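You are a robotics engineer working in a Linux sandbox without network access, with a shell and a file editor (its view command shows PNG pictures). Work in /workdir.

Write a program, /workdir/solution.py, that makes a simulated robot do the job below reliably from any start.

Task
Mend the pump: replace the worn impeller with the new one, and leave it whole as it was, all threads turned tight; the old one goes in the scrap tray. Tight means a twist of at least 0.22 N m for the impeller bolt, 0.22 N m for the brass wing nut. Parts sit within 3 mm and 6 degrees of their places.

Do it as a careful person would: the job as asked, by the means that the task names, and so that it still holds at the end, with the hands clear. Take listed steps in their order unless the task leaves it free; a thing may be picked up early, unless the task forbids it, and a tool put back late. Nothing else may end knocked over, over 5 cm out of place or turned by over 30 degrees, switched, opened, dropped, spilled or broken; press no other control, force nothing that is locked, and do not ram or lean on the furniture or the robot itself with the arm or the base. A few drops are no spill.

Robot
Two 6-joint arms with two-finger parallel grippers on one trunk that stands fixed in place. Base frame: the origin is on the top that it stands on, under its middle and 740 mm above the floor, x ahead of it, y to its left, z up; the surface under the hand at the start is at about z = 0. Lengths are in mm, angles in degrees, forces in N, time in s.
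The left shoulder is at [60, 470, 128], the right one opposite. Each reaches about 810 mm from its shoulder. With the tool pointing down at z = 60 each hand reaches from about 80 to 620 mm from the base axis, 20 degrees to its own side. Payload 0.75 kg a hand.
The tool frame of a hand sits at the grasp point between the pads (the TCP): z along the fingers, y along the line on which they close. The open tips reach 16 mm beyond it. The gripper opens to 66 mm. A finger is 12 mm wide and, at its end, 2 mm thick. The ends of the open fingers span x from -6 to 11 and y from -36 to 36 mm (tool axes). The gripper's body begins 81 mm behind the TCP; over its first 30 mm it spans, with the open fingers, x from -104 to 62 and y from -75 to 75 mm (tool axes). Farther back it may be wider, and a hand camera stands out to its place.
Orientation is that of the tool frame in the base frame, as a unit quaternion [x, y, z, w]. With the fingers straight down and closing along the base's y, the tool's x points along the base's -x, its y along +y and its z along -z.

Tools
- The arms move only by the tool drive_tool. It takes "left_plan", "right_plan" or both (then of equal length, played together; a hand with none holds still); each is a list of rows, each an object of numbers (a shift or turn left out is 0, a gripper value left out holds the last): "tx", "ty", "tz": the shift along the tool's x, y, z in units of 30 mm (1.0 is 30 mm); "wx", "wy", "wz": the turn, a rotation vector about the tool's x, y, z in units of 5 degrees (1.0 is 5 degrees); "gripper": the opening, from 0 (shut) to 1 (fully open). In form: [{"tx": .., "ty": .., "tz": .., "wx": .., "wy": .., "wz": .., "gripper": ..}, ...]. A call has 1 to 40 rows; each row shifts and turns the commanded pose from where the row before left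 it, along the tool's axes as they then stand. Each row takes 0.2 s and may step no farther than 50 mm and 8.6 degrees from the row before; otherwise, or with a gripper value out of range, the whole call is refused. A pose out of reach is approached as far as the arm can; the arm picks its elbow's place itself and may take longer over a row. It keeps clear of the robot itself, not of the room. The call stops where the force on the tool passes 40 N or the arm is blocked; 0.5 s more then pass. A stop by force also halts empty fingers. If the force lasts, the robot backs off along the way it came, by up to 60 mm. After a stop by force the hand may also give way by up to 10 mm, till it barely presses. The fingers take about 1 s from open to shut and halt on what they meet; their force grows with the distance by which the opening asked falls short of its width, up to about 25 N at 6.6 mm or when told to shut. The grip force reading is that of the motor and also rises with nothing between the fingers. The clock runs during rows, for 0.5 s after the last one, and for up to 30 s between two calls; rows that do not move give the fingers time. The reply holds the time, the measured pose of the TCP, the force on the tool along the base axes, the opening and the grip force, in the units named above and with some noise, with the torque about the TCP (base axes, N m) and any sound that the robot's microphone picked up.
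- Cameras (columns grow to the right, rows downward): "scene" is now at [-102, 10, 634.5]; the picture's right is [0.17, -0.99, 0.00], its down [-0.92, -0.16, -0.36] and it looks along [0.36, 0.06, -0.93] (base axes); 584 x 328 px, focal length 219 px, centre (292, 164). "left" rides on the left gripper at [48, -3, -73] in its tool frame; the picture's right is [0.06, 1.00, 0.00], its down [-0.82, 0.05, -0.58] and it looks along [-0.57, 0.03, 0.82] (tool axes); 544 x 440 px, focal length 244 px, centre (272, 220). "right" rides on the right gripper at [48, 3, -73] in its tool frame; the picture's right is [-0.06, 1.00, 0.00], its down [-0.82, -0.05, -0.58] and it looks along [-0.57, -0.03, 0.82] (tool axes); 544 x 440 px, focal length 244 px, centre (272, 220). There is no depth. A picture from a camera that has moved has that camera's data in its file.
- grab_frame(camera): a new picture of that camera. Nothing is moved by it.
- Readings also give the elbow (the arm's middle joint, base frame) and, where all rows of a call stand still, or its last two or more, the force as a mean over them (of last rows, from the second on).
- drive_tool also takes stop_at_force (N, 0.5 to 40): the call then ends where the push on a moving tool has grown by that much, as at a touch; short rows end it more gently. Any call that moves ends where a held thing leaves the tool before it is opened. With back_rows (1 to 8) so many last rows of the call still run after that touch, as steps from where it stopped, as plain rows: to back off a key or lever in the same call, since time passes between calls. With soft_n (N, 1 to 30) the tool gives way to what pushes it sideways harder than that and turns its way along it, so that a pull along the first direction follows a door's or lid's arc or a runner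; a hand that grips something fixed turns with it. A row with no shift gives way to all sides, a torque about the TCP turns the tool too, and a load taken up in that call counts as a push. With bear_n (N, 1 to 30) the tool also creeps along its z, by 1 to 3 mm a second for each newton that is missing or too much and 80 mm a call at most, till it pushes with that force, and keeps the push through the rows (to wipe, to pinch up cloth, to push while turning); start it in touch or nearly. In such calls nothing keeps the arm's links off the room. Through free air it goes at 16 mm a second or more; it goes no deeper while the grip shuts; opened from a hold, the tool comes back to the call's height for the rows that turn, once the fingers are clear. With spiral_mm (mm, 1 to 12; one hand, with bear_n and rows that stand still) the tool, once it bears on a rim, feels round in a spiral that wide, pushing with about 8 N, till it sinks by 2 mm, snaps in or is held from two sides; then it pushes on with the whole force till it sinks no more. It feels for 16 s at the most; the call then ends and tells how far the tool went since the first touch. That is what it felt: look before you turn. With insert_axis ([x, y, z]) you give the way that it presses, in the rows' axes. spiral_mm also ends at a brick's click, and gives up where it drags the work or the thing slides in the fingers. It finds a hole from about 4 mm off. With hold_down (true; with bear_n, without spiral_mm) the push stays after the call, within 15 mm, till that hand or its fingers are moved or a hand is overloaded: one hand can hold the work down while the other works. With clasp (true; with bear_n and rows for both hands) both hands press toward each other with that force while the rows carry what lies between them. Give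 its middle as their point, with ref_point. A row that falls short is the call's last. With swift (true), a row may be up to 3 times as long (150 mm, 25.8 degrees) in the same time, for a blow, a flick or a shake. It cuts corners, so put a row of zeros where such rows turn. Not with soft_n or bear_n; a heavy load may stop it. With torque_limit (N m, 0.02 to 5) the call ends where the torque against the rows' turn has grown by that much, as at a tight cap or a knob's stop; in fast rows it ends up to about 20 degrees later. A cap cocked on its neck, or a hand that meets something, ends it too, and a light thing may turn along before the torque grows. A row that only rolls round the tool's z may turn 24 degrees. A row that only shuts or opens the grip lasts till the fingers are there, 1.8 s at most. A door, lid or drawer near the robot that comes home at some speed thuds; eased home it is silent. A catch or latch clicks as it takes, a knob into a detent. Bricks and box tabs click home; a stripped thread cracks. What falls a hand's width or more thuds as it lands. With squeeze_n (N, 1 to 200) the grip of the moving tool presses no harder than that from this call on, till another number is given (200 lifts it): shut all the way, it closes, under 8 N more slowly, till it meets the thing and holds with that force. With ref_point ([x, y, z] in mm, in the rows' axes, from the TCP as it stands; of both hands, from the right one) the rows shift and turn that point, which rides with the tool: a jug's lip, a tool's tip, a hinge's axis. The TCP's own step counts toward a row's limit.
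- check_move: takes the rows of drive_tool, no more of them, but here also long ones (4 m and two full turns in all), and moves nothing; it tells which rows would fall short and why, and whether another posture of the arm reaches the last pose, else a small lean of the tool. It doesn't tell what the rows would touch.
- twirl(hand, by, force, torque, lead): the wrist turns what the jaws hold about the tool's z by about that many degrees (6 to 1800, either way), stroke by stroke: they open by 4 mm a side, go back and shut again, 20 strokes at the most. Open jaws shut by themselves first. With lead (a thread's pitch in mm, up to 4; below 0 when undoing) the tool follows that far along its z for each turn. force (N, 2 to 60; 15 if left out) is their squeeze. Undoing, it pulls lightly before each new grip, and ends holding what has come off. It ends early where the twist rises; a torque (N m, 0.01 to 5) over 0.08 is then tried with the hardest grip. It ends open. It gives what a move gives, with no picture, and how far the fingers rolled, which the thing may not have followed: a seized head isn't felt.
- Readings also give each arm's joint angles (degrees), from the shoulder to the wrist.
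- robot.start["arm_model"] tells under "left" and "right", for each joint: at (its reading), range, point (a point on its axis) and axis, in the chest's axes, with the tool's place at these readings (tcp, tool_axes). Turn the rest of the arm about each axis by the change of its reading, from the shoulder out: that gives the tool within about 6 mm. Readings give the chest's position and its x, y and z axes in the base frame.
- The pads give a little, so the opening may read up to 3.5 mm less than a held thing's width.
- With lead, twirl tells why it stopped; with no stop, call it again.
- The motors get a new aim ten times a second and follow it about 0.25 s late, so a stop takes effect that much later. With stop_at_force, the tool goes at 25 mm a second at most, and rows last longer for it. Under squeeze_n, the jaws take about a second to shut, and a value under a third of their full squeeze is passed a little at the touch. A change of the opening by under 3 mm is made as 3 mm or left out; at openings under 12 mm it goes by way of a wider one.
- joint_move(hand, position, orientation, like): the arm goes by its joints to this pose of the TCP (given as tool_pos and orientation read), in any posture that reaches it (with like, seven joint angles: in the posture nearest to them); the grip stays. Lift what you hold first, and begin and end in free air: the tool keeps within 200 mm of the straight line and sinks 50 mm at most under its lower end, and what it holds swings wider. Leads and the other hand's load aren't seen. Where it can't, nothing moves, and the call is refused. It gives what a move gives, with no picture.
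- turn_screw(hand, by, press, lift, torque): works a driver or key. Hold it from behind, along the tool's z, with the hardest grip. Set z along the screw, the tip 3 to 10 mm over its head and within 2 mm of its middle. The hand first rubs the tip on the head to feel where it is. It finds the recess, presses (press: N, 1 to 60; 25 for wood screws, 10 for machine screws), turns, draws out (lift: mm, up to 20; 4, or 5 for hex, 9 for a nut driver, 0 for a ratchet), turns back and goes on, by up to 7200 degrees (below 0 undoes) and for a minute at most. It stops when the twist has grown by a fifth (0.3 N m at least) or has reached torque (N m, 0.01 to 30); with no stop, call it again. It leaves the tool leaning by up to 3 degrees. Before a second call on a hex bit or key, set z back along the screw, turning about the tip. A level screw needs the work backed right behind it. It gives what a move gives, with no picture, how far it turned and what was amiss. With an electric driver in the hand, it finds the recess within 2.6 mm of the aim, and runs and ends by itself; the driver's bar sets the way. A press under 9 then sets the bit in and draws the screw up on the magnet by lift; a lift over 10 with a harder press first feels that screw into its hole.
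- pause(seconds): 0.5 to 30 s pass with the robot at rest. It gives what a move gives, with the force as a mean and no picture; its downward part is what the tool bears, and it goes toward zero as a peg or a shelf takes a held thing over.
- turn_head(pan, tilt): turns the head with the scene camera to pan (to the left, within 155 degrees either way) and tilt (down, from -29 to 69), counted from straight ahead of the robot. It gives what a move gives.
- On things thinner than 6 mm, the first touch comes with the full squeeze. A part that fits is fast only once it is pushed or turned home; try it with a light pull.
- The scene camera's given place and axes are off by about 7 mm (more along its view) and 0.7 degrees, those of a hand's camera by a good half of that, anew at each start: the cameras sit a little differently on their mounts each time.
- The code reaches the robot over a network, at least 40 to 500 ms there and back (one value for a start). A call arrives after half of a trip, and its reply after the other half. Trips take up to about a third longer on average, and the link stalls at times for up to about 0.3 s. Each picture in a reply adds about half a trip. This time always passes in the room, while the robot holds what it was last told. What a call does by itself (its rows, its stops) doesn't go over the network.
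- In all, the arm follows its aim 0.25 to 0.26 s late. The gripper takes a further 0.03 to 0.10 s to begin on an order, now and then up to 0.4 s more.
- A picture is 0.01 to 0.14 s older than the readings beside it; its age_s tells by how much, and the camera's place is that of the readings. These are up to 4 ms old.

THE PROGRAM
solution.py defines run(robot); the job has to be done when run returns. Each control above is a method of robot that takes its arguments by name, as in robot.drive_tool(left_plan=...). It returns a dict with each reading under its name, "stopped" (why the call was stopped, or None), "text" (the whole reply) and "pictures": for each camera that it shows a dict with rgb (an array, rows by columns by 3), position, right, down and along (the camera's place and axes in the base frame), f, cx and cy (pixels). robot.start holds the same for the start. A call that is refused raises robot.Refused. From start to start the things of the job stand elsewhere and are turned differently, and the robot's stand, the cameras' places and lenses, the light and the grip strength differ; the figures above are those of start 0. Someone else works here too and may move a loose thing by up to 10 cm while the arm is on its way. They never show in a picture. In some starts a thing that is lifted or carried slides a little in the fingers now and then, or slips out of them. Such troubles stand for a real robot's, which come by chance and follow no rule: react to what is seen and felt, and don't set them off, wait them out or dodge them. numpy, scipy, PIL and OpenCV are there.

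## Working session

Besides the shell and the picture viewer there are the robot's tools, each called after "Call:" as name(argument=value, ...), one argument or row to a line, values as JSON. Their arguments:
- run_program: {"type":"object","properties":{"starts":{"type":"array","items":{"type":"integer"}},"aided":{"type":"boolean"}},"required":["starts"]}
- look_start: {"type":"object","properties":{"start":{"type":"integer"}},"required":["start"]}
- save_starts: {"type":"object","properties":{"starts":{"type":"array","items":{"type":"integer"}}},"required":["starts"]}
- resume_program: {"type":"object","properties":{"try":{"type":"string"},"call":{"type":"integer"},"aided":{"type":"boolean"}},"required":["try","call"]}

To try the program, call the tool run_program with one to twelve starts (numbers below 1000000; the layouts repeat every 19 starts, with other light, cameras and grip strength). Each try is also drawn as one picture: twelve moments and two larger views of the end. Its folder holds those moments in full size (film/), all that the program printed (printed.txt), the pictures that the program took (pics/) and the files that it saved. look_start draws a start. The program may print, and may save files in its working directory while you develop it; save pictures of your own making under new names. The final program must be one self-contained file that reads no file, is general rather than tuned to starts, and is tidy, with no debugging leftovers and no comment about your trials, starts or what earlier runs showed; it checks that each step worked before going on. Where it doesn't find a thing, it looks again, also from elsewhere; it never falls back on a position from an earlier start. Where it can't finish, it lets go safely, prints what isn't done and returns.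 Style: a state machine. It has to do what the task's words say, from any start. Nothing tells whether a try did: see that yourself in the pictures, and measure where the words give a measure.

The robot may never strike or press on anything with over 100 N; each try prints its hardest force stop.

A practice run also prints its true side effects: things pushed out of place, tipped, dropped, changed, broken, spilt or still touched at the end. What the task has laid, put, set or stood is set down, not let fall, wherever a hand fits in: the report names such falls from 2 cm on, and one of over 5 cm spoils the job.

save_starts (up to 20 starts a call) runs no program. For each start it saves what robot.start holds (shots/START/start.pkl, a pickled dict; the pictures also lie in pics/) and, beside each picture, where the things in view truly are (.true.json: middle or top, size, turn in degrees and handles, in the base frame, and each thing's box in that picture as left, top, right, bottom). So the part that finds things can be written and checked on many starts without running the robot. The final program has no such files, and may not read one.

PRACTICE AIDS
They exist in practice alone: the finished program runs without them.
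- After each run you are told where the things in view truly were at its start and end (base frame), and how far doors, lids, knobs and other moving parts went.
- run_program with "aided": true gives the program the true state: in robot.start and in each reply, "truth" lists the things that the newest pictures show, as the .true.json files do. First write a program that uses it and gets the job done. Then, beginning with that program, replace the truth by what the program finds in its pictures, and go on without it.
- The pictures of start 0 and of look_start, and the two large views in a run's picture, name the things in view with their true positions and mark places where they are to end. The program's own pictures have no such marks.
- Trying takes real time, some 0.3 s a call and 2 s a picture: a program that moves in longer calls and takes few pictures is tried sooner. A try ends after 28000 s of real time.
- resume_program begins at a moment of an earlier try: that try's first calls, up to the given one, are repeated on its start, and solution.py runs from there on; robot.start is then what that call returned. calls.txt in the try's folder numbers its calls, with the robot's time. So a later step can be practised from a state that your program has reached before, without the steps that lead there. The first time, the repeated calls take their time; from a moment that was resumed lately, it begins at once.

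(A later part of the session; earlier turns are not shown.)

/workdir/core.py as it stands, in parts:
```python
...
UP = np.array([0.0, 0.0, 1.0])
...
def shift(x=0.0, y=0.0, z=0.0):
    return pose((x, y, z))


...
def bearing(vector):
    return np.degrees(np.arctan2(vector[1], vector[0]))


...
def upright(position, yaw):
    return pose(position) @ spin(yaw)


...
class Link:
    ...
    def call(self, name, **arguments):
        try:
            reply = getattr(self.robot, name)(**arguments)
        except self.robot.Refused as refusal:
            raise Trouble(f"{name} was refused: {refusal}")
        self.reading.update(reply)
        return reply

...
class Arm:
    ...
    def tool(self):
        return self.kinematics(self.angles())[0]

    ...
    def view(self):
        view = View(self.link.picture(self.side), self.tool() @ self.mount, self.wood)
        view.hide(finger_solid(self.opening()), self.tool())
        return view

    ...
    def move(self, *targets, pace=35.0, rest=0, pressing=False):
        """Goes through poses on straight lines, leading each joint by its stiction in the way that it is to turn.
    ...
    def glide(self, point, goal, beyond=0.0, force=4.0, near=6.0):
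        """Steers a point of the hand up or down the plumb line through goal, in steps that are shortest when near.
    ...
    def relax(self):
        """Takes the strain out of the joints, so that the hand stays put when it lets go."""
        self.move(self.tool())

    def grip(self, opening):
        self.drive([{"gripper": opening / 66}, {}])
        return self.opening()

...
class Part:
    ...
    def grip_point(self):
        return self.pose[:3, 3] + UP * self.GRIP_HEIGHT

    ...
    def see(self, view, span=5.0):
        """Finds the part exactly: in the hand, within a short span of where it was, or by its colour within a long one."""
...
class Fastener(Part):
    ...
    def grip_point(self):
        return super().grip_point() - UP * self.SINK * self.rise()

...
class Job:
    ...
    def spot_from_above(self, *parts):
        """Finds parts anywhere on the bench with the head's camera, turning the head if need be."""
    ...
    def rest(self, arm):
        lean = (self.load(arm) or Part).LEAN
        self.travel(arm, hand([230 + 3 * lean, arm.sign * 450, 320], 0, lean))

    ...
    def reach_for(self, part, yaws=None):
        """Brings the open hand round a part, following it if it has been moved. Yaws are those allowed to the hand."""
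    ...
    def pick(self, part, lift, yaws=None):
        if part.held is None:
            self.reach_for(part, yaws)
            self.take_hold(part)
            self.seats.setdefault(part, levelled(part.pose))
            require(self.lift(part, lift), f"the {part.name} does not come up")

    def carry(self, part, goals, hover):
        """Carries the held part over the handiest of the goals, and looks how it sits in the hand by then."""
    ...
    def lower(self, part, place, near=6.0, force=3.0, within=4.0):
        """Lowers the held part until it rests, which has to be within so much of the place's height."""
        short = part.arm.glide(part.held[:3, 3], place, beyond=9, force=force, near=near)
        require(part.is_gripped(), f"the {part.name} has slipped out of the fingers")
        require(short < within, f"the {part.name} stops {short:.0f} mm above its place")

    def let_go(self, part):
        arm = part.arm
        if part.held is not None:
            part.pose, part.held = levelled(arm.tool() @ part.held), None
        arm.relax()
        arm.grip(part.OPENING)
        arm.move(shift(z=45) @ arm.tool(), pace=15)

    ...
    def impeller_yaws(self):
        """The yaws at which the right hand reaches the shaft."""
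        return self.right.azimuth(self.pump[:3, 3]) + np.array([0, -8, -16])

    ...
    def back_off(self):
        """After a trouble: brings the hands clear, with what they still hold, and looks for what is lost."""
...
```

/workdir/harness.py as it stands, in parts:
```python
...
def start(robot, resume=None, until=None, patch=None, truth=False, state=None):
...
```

View /workdir/v/a.png

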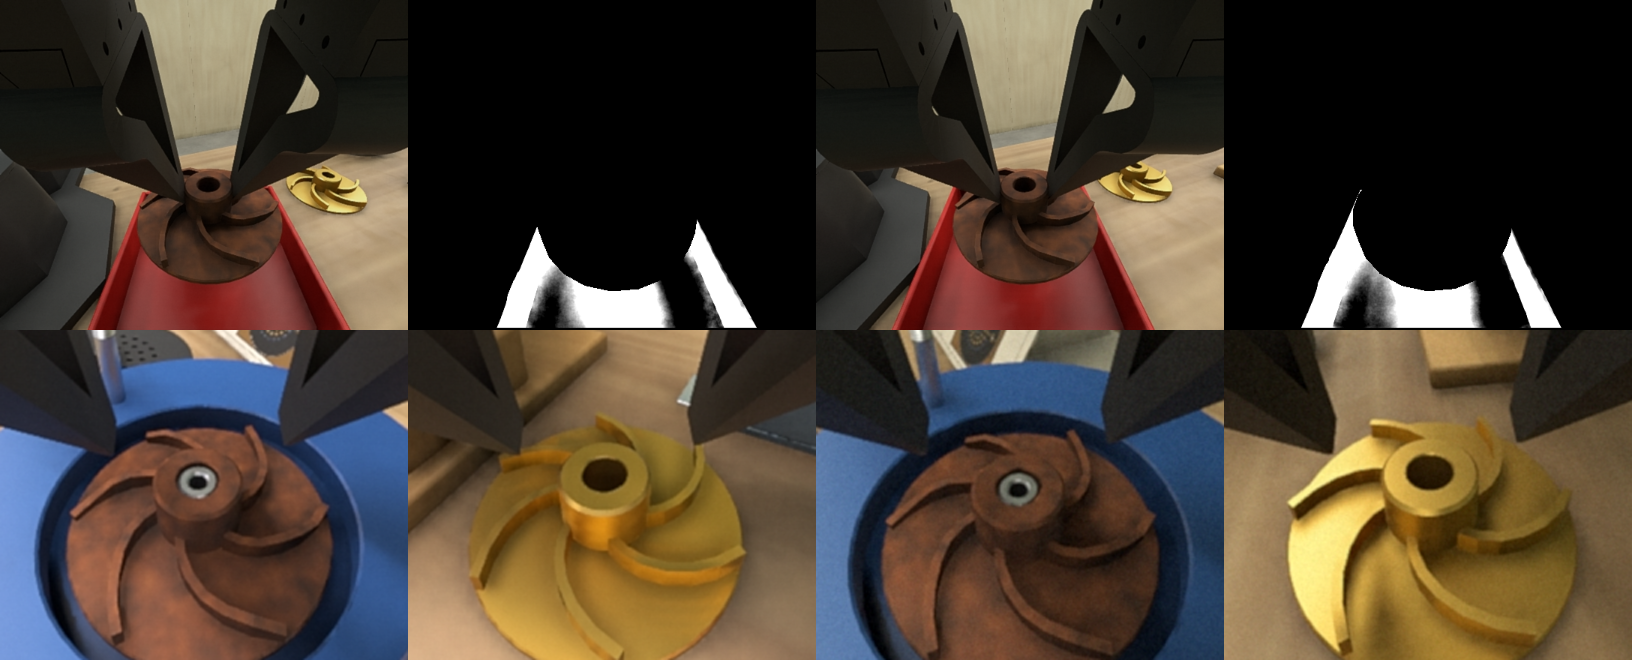

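```bash
cd /workdir && ls runs/055_start25/cp* | sed 's/.*\///' | tr '\n' ' ' && cat > x1.py <<'F'
from core import *
import numpy as np
def patch(job,note):
    arm=job.right
    for part,yawsets in ((job.worn,[[y] for y in job.impeller_yaws()[0]+np.array([0,-15,-30])]),(job.new,[[y] for y in (40,55,70,85)])):
        if part is job.new: job.rest(arm); job.spot_from_above(part)
        for yaws in yawsets:
            job.reach_for(part,yaws); arm.grip(29)
            s=arm.glide(part.PAD,part.grip_point(),beyond=14,force=3)
            print(part.name,round(yaws[0]),'stops',round(s,1))
            arm.relax(); arm.move(shift(z=45)@arm.tool(),pace=15)
F
cat > solution.py <<'F'
import sys; sys.path.insert(0,'/workdir')
import harness, x1
def run(robot): harness.start(robot,resume='055_start25/cp0628_lift_worn_impeller.pkl',state='none',patch=x1.patch)
F
```

```text
cp0000_look_over_bench.pkl cp0006_calibrate_cameras.pkl cp0012_survey_pump.pkl cp0024_undo_nut.pkl cp0144_park_nut.pkl cp0169_undo_nut.pkl cp0254_park_nut.pkl cp0279_lift_strainer.pkl cp0310_park_strainer.pkl cp0333_take_key.pkl cp0372_loosen_bolt.pkl cp0441_return_key.pkl cp0496_undo_bolt.pkl cp0625_find_tray.pkl cp0628_lift_worn_impeller.pkl cp0668_scrap_worn_impeller.pkl cp0669_scrap_worn_impeller.pkl cp0741_seat_new_impeller.pkl cp0808_check_new_impeller.pkl cp0811_start_bolt.pkl cp0838_screw_bolt.pkl cp0911_take_key.pkl cp0948_tighten_bolt.pkl cp1019_return_key.pkl cp1075_seat_strainer.pkl cp1136_start_nut.pkl cp1192_tighten_nut.pkl cp1254_start_nut.pkl cp1308_tighten_nut.pkl 
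```

Call:
resume_program(
  try="055_start25",
  call=628,
  aided=true,
)

```text
start 25: the program ran to its end; ended at 1176 s after 187 calls; force stops 0; side effects: pump bolt is still touched; picture: runs/056_start25/film.png
truly, at the start (base frame, mm): new impeller middle [95.0, -118.0, 10.0], turned -115.0 degrees; pump strainer middle [190.0, 50.0, 134.0], turned -90.0 degrees; brass wing nut middle [190.0, 112.0, 154.0], turned -90.0 degrees; brass wing nut middle [190.0, -12.0, 154.0], turned -90.0 degrees; worn impeller middle [190.0, 50.0, 108.0], turned -90.0 degrees; scrap tray top [146.0, -283.0, 4.0], turned 86.0 degrees; yellow hex key middle [259.0, -186.0, 62.0], turned 0.0 degrees; leaflet middle [478.0, 278.0, 133.0], turned -101.0 degrees; scrap tray middle [146.0, -283.0, 15.0], turned -94.0 degrees
truly, at the end (base frame, mm): new impeller middle [95.0, -117.0, 10.0], turned -115.0 degrees; pump strainer middle [150.0, 268.0, 26.0], turned -85.0 degrees; impeller bolt middle [217.0, 451.0, 306.0], turned -101.0 degrees; brass wing nut middle [288.0, 335.0, 12.0], turned 88.0 degrees; brass wing nut middle [337.0, -348.0, 12.0], turned 1.0 degrees; worn impeller middle [190.0, 50.0, 108.0], turned -87.0 degrees; scrap tray top [146.0, -283.0, 4.0], turned 86.0 degrees; yellow hex key middle [260.0, -188.0, 62.0], turned 1.0 degrees; scrap tray middle [146.0, -283.0, 15.0], turned -94.0 degrees; leaflet middle [478.0, 278.0, 133.0], turned -101.0 degrees
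worn impeller 75 stops -1.5
worn impeller 60 stops -1.9
worn impeller 45 stops -5.3
new impeller 40 stops -1.8
new impeller 55 stops -1.9
new impeller 70 stops -5.4
new impeller 85 stops -3.4
```

```bash
cd /workdir && cat > x2.py <<'F'
from core import *
import numpy as np
def patch(job,note):
    def park_strainer():
        s=job.strainer; arm=s.arm; out=[]
        goal=upright(job.parking[s]+UP*s.STAND,bearing(job.pump[:3,0]))
        for rnd in range(6):
            try:
                job.pick(s,16); h0=s.held.copy()
                job.carry(s,[goal],28); base=arm.tool()
                def look(tag):
                    before=s.held.copy(); s.see(arm.view()); d=(arm.tool()@s.held)[2,3]-(arm.tool()@before)[2,3]
                    out.append(f'{tag}{d:.1f}' if abs(d)>0.8 else tag)
                d=(arm.tool()@s.held)[2,3]-(arm.tool()@h0)[2,3]; out.append(f' L{d:.1f}')
                for k in range(6):
                    arm.move(shift(z=70)@base,base,rest=1); look('m')
                    job.link.call('pause',seconds=10); look('p')
                    if (arm.tool()@s.held)[2,3]-(arm.tool()@h0)[2,3]<-6: break
                job.lower(s,goal[:3,3],near=9,within=10); job.let_go(s)
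            except Trouble as t:
                out.append('!'+str(t)[-40:]); job.back_off()
        print(''.join(out))
    job.park_strainer=park_strainer
F
cat > solution.py <<'F'
import sys; sys.path.insert(0,'/workdir')
import harness, x2
def run(robot): harness.start(robot,patch=x2.patch)
F
```

```text
(no output)
```

Call:
run_program(
  starts=[25,34,24,2,20],
  aided=true,
)

```text
start 25: the program ran to its end; ended at 0 s after 0 calls; force stops 0; side effects: none; picture: runs/057_start25/film.png
truly, at the start (base frame, mm): new impeller middle [95.0, -118.0, 10.0], turned -115.0 degrees; pump strainer middle [190.0, 50.0, 134.0], turned -90.0 degrees; brass wing nut middle [190.0, 112.0, 154.0], turned -90.0 degrees; brass wing nut middle [190.0, -12.0, 154.0], turned -90.0 degrees; worn impeller middle [190.0, 50.0, 108.0], turned -90.0 degrees; scrap tray top [146.0, -283.0, 4.0], turned 86.0 degrees; yellow hex key middle [259.0, -186.0, 62.0], turned 0.0 degrees; leaflet middle [478.0, 278.0, 133.0], turned -101.0 degrees; scrap tray middle [146.0, -283.0, 15.0], turned -94.0 degrees
truly, at the end (base frame, mm): new impeller middle [95.0, -118.0, 10.0], turned -115.0 degrees; pump strainer middle [190.0, 50.0, 134.0], turned -90.0 degrees; brass wing nut middle [190.0, 112.0, 154.0], turned -90.0 degrees; brass wing nut middle [190.0, -12.0, 154.0], turned -90.0 degrees; worn impeller middle [190.0, 50.0, 108.0], turned -90.0 degrees; scrap tray top [146.0, -283.0, 4.0], turned 86.0 degrees; yellow hex key middle [259.0, -186.0, 62.0], turned 0.0 degrees; leaflet middle [478.0, 278.0, 133.0], turned -101.0 degrees; scrap tray middle [146.0, -283.0, 15.0], turned -94.0 degrees
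Traceback (most recent call last):
  File "/workdir/harness.py", line 57, in start
    if state!='none': job.run(getattr(job,state or name))
                      ~~~~~~~^^^^^^^^^^^^^^^^^^^^^^^^^^^^
  File "/workdir/core.py", line 1568, in run
    self.checkpoint(state)  # DEV
    ~~~~~~~~~~~~~~~^^^^^^^
  File "/workdir/harness.py", line 39, in checkpoint
    pickle.dump((self,st.__name__),open(f'cp{l.calls:04d}_{st.__name__}.pkl','wb')); l.robot,l.reading=r,rd
    ~~~~~~~~~~~^^^^^^^^^^^^^^^^^^^^^^^^^^^^^^^^^^^^^^^^^^^^^^^^^^^^^^^^^^^^^^^^^^^^
AttributeError: Can't get local object 'patch.<locals>.park_strainer'

start 34: the program ran to its end; ended at 0 s after 0 calls; force stops 0; side effects: none; picture: runs/057_start34/film.png
truly, at the start (base frame, mm): new impeller middle [48.0, -120.0, 10.0], turned -85.0 degrees; pump strainer middle [190.0, 0.0, 134.0], turned -90.0 degrees; brass wing nut middle [190.0, 62.0, 154.0], turned -90.0 degrees; brass wing nut middle [190.0, -62.0, 154.0], turned -90.0 degrees; worn impeller middle [190.0, 0.0, 108.0], turned -90.0 degrees; scrap tray top [44.0, -265.0, 4.0], turned 95.0 degrees; yellow hex key middle [259.0, -236.0, 62.0], turned 0.0 degrees; scrap tray middle [44.0, -265.0, 15.0], turned -85.0 degrees; leaflet middle [464.0, 80.0, 133.0], turned -98.0 degrees
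truly, at the end (base frame, mm): new impeller middle [48.0, -120.0, 10.0], turned -85.0 degrees; pump strainer middle [190.0, 0.0, 134.0], turned -90.0 degrees; brass wing nut middle [190.0, 62.0, 154.0], turned -90.0 degrees; brass wing nut middle [190.0, -62.0, 154.0], turned -90.0 degrees; worn impeller middle [190.0, 0.0, 108.0], turned -90.0 degrees; scrap tray top [44.0, -265.0, 4.0], turned 95.0 degrees; yellow hex key middle [259.0, -236.0, 62.0], turned 0.0 degrees; scrap tray middle [44.0, -265.0, 15.0], turned -85.0 degrees; leaflet middle [464.0, 80.0, 133.0], turned -98.0 degrees
Traceback (most recent call last):
  File "/workdir/harness.py", line 57, in start
    if state!='none': job.run(getattr(job,state or name))
                      ~~~~~~~^^^^^^^^^^^^^^^^^^^^^^^^^^^^
  File "/workdir/core.py", line 1568, in run
    self.checkpoint(state)  # DEV
    ~~~~~~~~~~~~~~~^^^^^^^
  File "/workdir/harness.py", line 39, in checkpoint
    pickle.dump((self,st.__name__),open(f'cp{l.calls:04d}_{st.__name__}.pkl','wb')); l.robot,l.reading=r,rd
    ~~~~~~~~~~~^^^^^^^^^^^^^^^^^^^^^^^^^^^^^^^^^^^^^^^^^^^^^^^^^^^^^^^^^^^^^^^^^^^^
AttributeError: Can't get local object 'patch.<locals>.park_strainer'

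start 24: the program ran to its end; ended at 0 s after 0 calls; force stops 0; side effects: none; picture: runs/057_start24/film.png
truly, at the start (base frame, mm): new impeller middle [134.0, -127.0, 10.0], turned -117.0 degrees; pump strainer middle [190.0, 50.0, 134.0], turned -90.0 degrees; brass wing nut middle [190.0, 112.0, 154.0], turned -90.0 degrees; brass wing nut middle [190.0, -12.0, 154.0], turned -90.0 degrees; worn impeller middle [190.0, 50.0, 108.0], turned -90.0 degrees; scrap tray top [79.0, -277.0, 4.0], turned 99.0 degrees; yellow hex key middle [259.0, -186.0, 62.0], turned 0.0 degrees; leaflet middle [459.0, 280.0, 133.0], turned -81.0 degrees; scrap tray middle [79.0, -277.0, 15.0], turned -81.0 degrees
truly, at the end (base frame, mm): new impeller middle [134.0, -127.0, 10.0], turned -117.0 degrees; pump strainer middle [190.0, 50.0, 134.0], turned -90.0 degrees; brass wing nut middle [190.0, 112.0, 154.0], turned -90.0 degrees; brass wing nut middle [190.0, -12.0, 154.0], turned -90.0 degrees; worn impeller middle [190.0, 50.0, 108.0], turned -90.0 degrees; scrap tray top [79.0, -277.0, 4.0], turned 99.0 degrees; yellow hex key middle [259.0, -186.0, 62.0], turned 0.0 degrees; leaflet middle [459.0, 280.0, 133.0], turned -81.0 degrees; scrap tray middle [79.0, -277.0, 15.0], turned -81.0 degrees
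Traceback (most recent call last):
  File "/workdir/harness.py", line 57, in start
    if state!='none': job.run(getattr(job,state or name))
                      ~~~~~~~^^^^^^^^^^^^^^^^^^^^^^^^^^^^
  File "/workdir/core.py", line 1568, in run
    self.checkpoint(state)  # DEV
    ~~~~~~~~~~~~~~~^^^^^^^
  File "/workdir/harness.py", line 39, in checkpoint
    pickle.dump((self,st.__name__),open(f'cp{l.calls:04d}_{st.__name__}.pkl','wb')); l.robot,l.reading=r,rd
    ~~~~~~~~~~~^^^^^^^^^^^^^^^^^^^^^^^^^^^^^^^^^^^^^^^^^^^^^^^^^^^^^^^^^^^^^^^^^^^^
AttributeError: Can't get local object 'patch.<locals>.park_strainer'

start 2: the program ran to its end; ended at 0 s after 0 calls; force stops 0; side effects: none; picture: runs/057_start2/film.png
truly, at the start (base frame, mm): new impeller middle [185.0, -94.0, 10.0], turned 157.0 degrees; pump strainer middle [190.0, 50.0, 134.0], turned -90.0 degrees; brass wing nut middle [190.0, 112.0, 154.0], turned -90.0 degrees; brass wing nut middle [190.0, -12.0, 154.0], turned -90.0 degrees; worn impeller middle [190.0, 50.0, 108.0], turned -90.0 degrees; scrap tray top [123.0, -233.0, 4.0], turned 93.0 degrees; yellow hex key middle [259.0, -186.0, 62.0], turned 0.0 degrees; scrap tray middle [123.0, -233.0, 15.0], turned -87.0 degrees; leaflet middle [480.0, 330.0, 133.0], turned -99.0 degrees
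truly, at the end (base frame, mm): new impeller middle [185.0, -94.0, 10.0], turned 157.0 degrees; pump strainer middle [190.0, 50.0, 134.0], turned -90.0 degrees; brass wing nut middle [190.0, 112.0, 154.0], turned -90.0 degrees; brass wing nut middle [190.0, -12.0, 154.0], turned -90.0 degrees; worn impeller middle [190.0, 50.0, 108.0], turned -90.0 degrees; scrap tray top [123.0, -233.0, 4.0], turned 93.0 degrees; yellow hex key middle [259.0, -186.0, 62.0], turned 0.0 degrees; scrap tray middle [123.0, -233.0, 15.0], turned -87.0 degrees; leaflet middle [480.0, 330.0, 133.0], turned -99.0 degrees
Traceback (most recent call last):
  File "/workdir/harness.py", line 57, in start
    if state!='none': job.run(getattr(job,state or name))
                      ~~~~~~~^^^^^^^^^^^^^^^^^^^^^^^^^^^^
  File "/workdir/core.py", line 1568, in run
    self.checkpoint(state)  # DEV
    ~~~~~~~~~~~~~~~^^^^^^^
  File "/workdir/harness.py", line 39, in checkpoint
    pickle.dump((self,st.__name__),open(f'cp{l.calls:04d}_{st.__name__}.pkl','wb')); l.robot,l.reading=r,rd
    ~~~~~~~~~~~^^^^^^^^^^^^^^^^^^^^^^^^^^^^^^^^^^^^^^^^^^^^^^^^^^^^^^^^^^^^^^^^^^^^
AttributeError: Can't get local object 'patch.<locals>.park_strainer'

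start 20: the program ran to its end; ended at 0 s after 0 calls; force stops 0; side effects: none; picture: runs/057_start20/film.png
truly, at the start (base frame, mm): new impeller middle [122.0, -53.0, 10.0], turned -160.0 degrees; pump strainer middle [140.0, 100.0, 134.0], turned -90.0 degrees; brass wing nut middle [140.0, 162.0, 154.0], turned -90.0 degrees; brass wing nut middle [140.0, 38.0, 154.0], turned -90.0 degrees; worn impeller middle [140.0, 100.0, 108.0], turned -90.0 degrees; scrap tray top [31.0, -227.0, 4.0], turned 98.0 degrees; leaflet middle [440.0, 361.0, 133.0], turned -86.0 degrees; yellow hex key middle [209.0, -136.0, 62.0], turned 0.0 degrees
truly, at the end (base frame, mm): new impeller middle [122.0, -53.0, 10.0], turned -160.0 degrees; pump strainer middle [140.0, 100.0, 134.0], turned -90.0 degrees; brass wing nut middle [140.0, 162.0, 154.0], turned -90.0 degrees; brass wing nut middle [140.0, 38.0, 154.0], turned -90.0 degrees; worn impeller middle [140.0, 100.0, 108.0], turned -90.0 degrees; scrap tray top [31.0, -227.0, 4.0], turned 98.0 degrees; leaflet middle [440.0, 361.0, 133.0], turned -86.0 degrees; yellow hex key middle [209.0, -136.0, 62.0], turned 0.0 degrees
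Traceback (most recent call last):
  File "/workdir/harness.py", line 57, in start
    if state!='none': job.run(getattr(job,state or name))
                      ~~~~~~~^^^^^^^^^^^^^^^^^^^^^^^^^^^^
  File "/workdir/core.py", line 1568, in run
    self.checkpoint(state)  # DEV
    ~~~~~~~~~~~~~~~^^^^^^^
  File "/workdir/harness.py", line 39, in checkpoint
    pickle.dump((self,st.__name__),open(f'cp{l.calls:04d}_{st.__name__}.pkl','wb')); l.robot,l.reading=r,rd
    ~~~~~~~~~~~^^^^^^^^^^^^^^^^^^^^^^^^^^^^^^^^^^^^^^^^^^^^^^^^^^^^^^^^^^^^^^^^^^^^
AttributeError: Can't get local object 'patch.<locals>.park_strainer'
```

```bash
cd /workdir && wc -l src/* && cat mk.sh && cat src/a_geometry.py
```

```text
  190 src/a_geometry.py
  194 src/b_view.py
  294 src/c_arm.py
  181 src/d_parts.py
  726 src/e_job.py
 1585 total
#!/bin/bash
# mk.sh [python kwargs for harness.start]
cd /workdir; cat src/[a-e]_*.py > core.py
cat > solution.py <<F
import sys; sys.path.insert(0,'/workdir')
import harness
def run(robot): harness.start(robot,$1)
F
python3 -c "import core"
"""Mends the pump: opens it, swaps the worn impeller for the new one and closes it again.

Lengths are in mm, angles in degrees, forces in N and torques in N m, all in the base frame unless said otherwise.
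"""
from collections import Counter
from contextlib import suppress

import cv2
import numpy as np
from scipy.optimize import least_squares
from scipy.spatial.transform import Rotation

UP = np.array([0.0, 0.0, 1.0])
DOWN = np.diag([-1.0, 1.0, -1.0])


class Trouble(Exception):
    """A step did not work out."""


def note(*a): pass  # DEV


def require(condition, complaint):
    if not condition:
        raise Trouble(complaint)


# ---------------------------------------------------------------- geometry


def rot(vector):
    return Rotation.from_rotvec(vector, degrees=True).as_matrix()


def rotvec(matrix):
    return Rotation.from_matrix(matrix).as_rotvec(degrees=True)


def pose(position=(0, 0, 0), turn=None):
    T = np.eye(4)
    T[:3, 3] = position
    if turn is not None:
        T[:3, :3] = turn
    return T


def shift(x=0.0, y=0.0, z=0.0):
    return pose((x, y, z))


def spin(angle):
    return pose(turn=rot(UP * angle))


def inverse(T):
    return pose(-T[:3, :3].T @ T[:3, 3], T[:3, :3].T)


def apply(T, points):
    return np.asarray(points, float) @ T[:3, :3].T + T[:3, 3]


def gap(A, B):
    """Shift and rotation vector, in the outer axes, that take pose A to pose B."""
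    return np.r_[B[:3, 3] - A[:3, 3], rotvec(B[:3, :3] @ A[:3, :3].T)]


def nudge(T, step):
    return pose(T[:3, 3] + step[:3], rot(step[3:]) @ T[:3, :3])


def wrap(angle, period=360.0):
    return (angle + period / 2) % period - period / 2


def bearing(vector):
    return np.degrees(np.arctan2(vector[1], vector[0]))


def heading(angle):
    return rot(UP * angle)[:, 0]


def apart(a, b):
    """The level distance between places."""
    return np.linalg.norm(np.asarray(a)[..., :2] - np.asarray(b)[..., :2], axis=-1)


def tilt(T):
    return np.degrees(np.arccos(np.clip(T[2, 2], -1, 1)))


def upright(position, yaw):
    return pose(position) @ spin(yaw)


def levelled(T):
    return upright(T[:3, 3], bearing(T[:3, 0]))


def at_height(T, z):
    return shift(z=z - T[2, 3]) @ T


def hand(position, yaw, lean=0.0):
    """The hand pointing down and, by the lean, forward in the direction yaw."""
    return pose(position, rot(UP * yaw) @ DOWN @ rot([0, -lean, 0]))


def as_rows(step):
    """A step in the tool's axes, as rows for drive_tool that are short enough."""
    turn = rotvec(step[:3, :3])
    count = int(max(np.linalg.norm(step[:3, 3]) / 48, np.linalg.norm(turn) / 8.4)) + 1
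    parts = [rot(-turn * k / count) @ step[:3, 3] / count for k in range(count)]
    names = ("tx", "ty", "tz", "wx", "wy", "wz")
    return [dict(zip(names, map(float, np.r_[part / 30, turn / count / 5]))) for part in parts]


# ---------------------------------------------------------------- shapes
# An outline is an array of edge points: place, tangent, outward direction and polarity
# (+1: brighter outside, -1: darker outside, 0: either). A solid is a list of convex point clouds.


def circle(radius, z, count, centre=(0, 0), polarity=0):
    a = (np.arange(count) + 0.5) * 2 * np.pi / count
    out = np.stack([np.cos(a), np.sin(a), np.zeros(count)], 1)
    return np.hstack([out * radius + [*centre, z], np.cross(UP, out), out, np.full((count, 1), polarity)])


def segment(a, b, count, out, polarity=0):
    a, b = np.array(a, float), np.array(b, float)
    t = (np.arange(count)[:, None] + 0.5) / count
    rest = np.r_[(b - a) / np.linalg.norm(b - a), out, polarity]
    return np.hstack([a + t * (b - a), np.tile(rest, (count, 1))])


def cylinder(radius, bottom, top, chamfer=0.0):
    rings = ((radius - chamfer, bottom), (radius, bottom + chamfer), (radius, top - chamfer), (radius - chamfer, top))
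    return np.vstack([circle(r, z, 24)[:, :3] for r, z in rings])


def rounded_box(size, radius, z):
    ball = np.vstack([circle(np.cos(a), np.sin(a), 16)[:, :3] for a in np.radians([-80, -55, -30, -8, 8, 30, 55, 80])])
    return np.sign(ball) * (np.array(size) / 2 - radius) + radius * ball + UP * z


def finger_outline(opening):
    parts, y = [], opening / 2
    for s in (1, -1):
        parts += [segment((1, s * (y + 0.15), 15.3), (7.8, s * (y + 0.2), 15.5), 14, (0, -s, 1), 1),
                  segment((-1.2, s * (y + 0.25), 13.4), (-10.78, s * (y + 2.81), -14), 24, (-1, -s, 0), 1),
                  segment((9.7, s * (y + 2.08), 13.55), (13.34, s * (y + 9.65), -4), 24, (1, 0, 0), 1)]
    return np.vstack(parts)


def finger_solid(opening):
    finger = np.array([(-25, 6, -55), (-1.2, 0, 13.4), (1, 0, 15.6), (8, 0, 15.6), (9.9, 2, 13.6),
                       (13.5, 9.7, -4), (21, 25, -38), (-25, 70, -55)]) + [0, opening / 2, 0]
    return [finger, finger * [1, -1, 1]]


# Origins: the strainer's top face, the housing's top face, the impeller's and the nut's underside,
# the bolt's top and the key's tip. The studs, the wings and the key's handle lie along x.
HOLES = np.array([radius * heading(360 * k / count) for radius, count in ((26.42, 12), (37.58, 18), (48.8, 22))
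                  for k in range(count) if count != 22 or k % 11])
STRAINER = np.vstack([circle(82, 0, 120, polarity=1)] + [circle(2.75, 0, 8, hole[:2], 1) for hole in HOLES])
IMPELLER = np.vstack([circle(40, 3, 80), circle(13, 19.5, 40), circle(6.2, 20, 20, polarity=1)])
BOLT = [cylinder(10.15, -12, -6.3, 0.8), cylinder(4.8, -7, 0, 0.3)]
KEY_HOLE = circle(3.1, -1.2, 24, polarity=1)
KEY_END = circle(2.3, 0.2, 40, polarity=1)[np.r_[:6, 34:40]]
KEY_SHAFT = np.vstack([segment((0, s * 2.5, 50), (0, s * 2.5, 2), 30, (0, s, 0), 1) for s in (1, -1)] + [KEY_END])
STUD_END = np.vstack([segment((0, s * 4.1, 0.5), (0, s * 4.1, 8), 8, (0, s, 0), -1) for s in (1, -1)]
                     + [circle(4.1, 0, 24, polarity=-1)[np.r_[:5, 19:24]], circle(3.2, 12, 24, polarity=-1)[8:16]])
KEY_HANDLE = [rounded_box((78, 15, 20), 4.7, 106.5), cylinder(4.5, 87, 98)]
WING = np.array([(x, y, z) for x, z in ((6, 1), (6, 8), (13.6, 21), (16, 21), (19.5, 20), (19.5, 15)) for y in (-2, 2)])
NUT = [cylinder(8, 0.5, 10.2, 0.8), WING, WING * [-1, 1, 1]]
TRAY = [np.array([(x, y, z) for x in (-62.5, 62.5) for y in (-62.5, 62.5) for z in (-4, 26)])]
IMPELLER_BULK = [cylinder(41, 0, 11), cylinder(14, 0, 21)]

STRAINER_TOP = 142.0    # heights above the bench
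HOUSING_TOP = 108.0
IMPELLER_SEAT = 98.0
BOLT_TOP = 131.0
BLOCK_TOP = 34.0
KEY_TIP = 4.0
TRAY_FLOOR = 4.0
STUD_TOP = 153.0
STUD = 62.0             # from the pump's axis
POLE = np.array([0.0, 0.0, 35.0, 700.0])    # the trunk: x, y, radius, top
```

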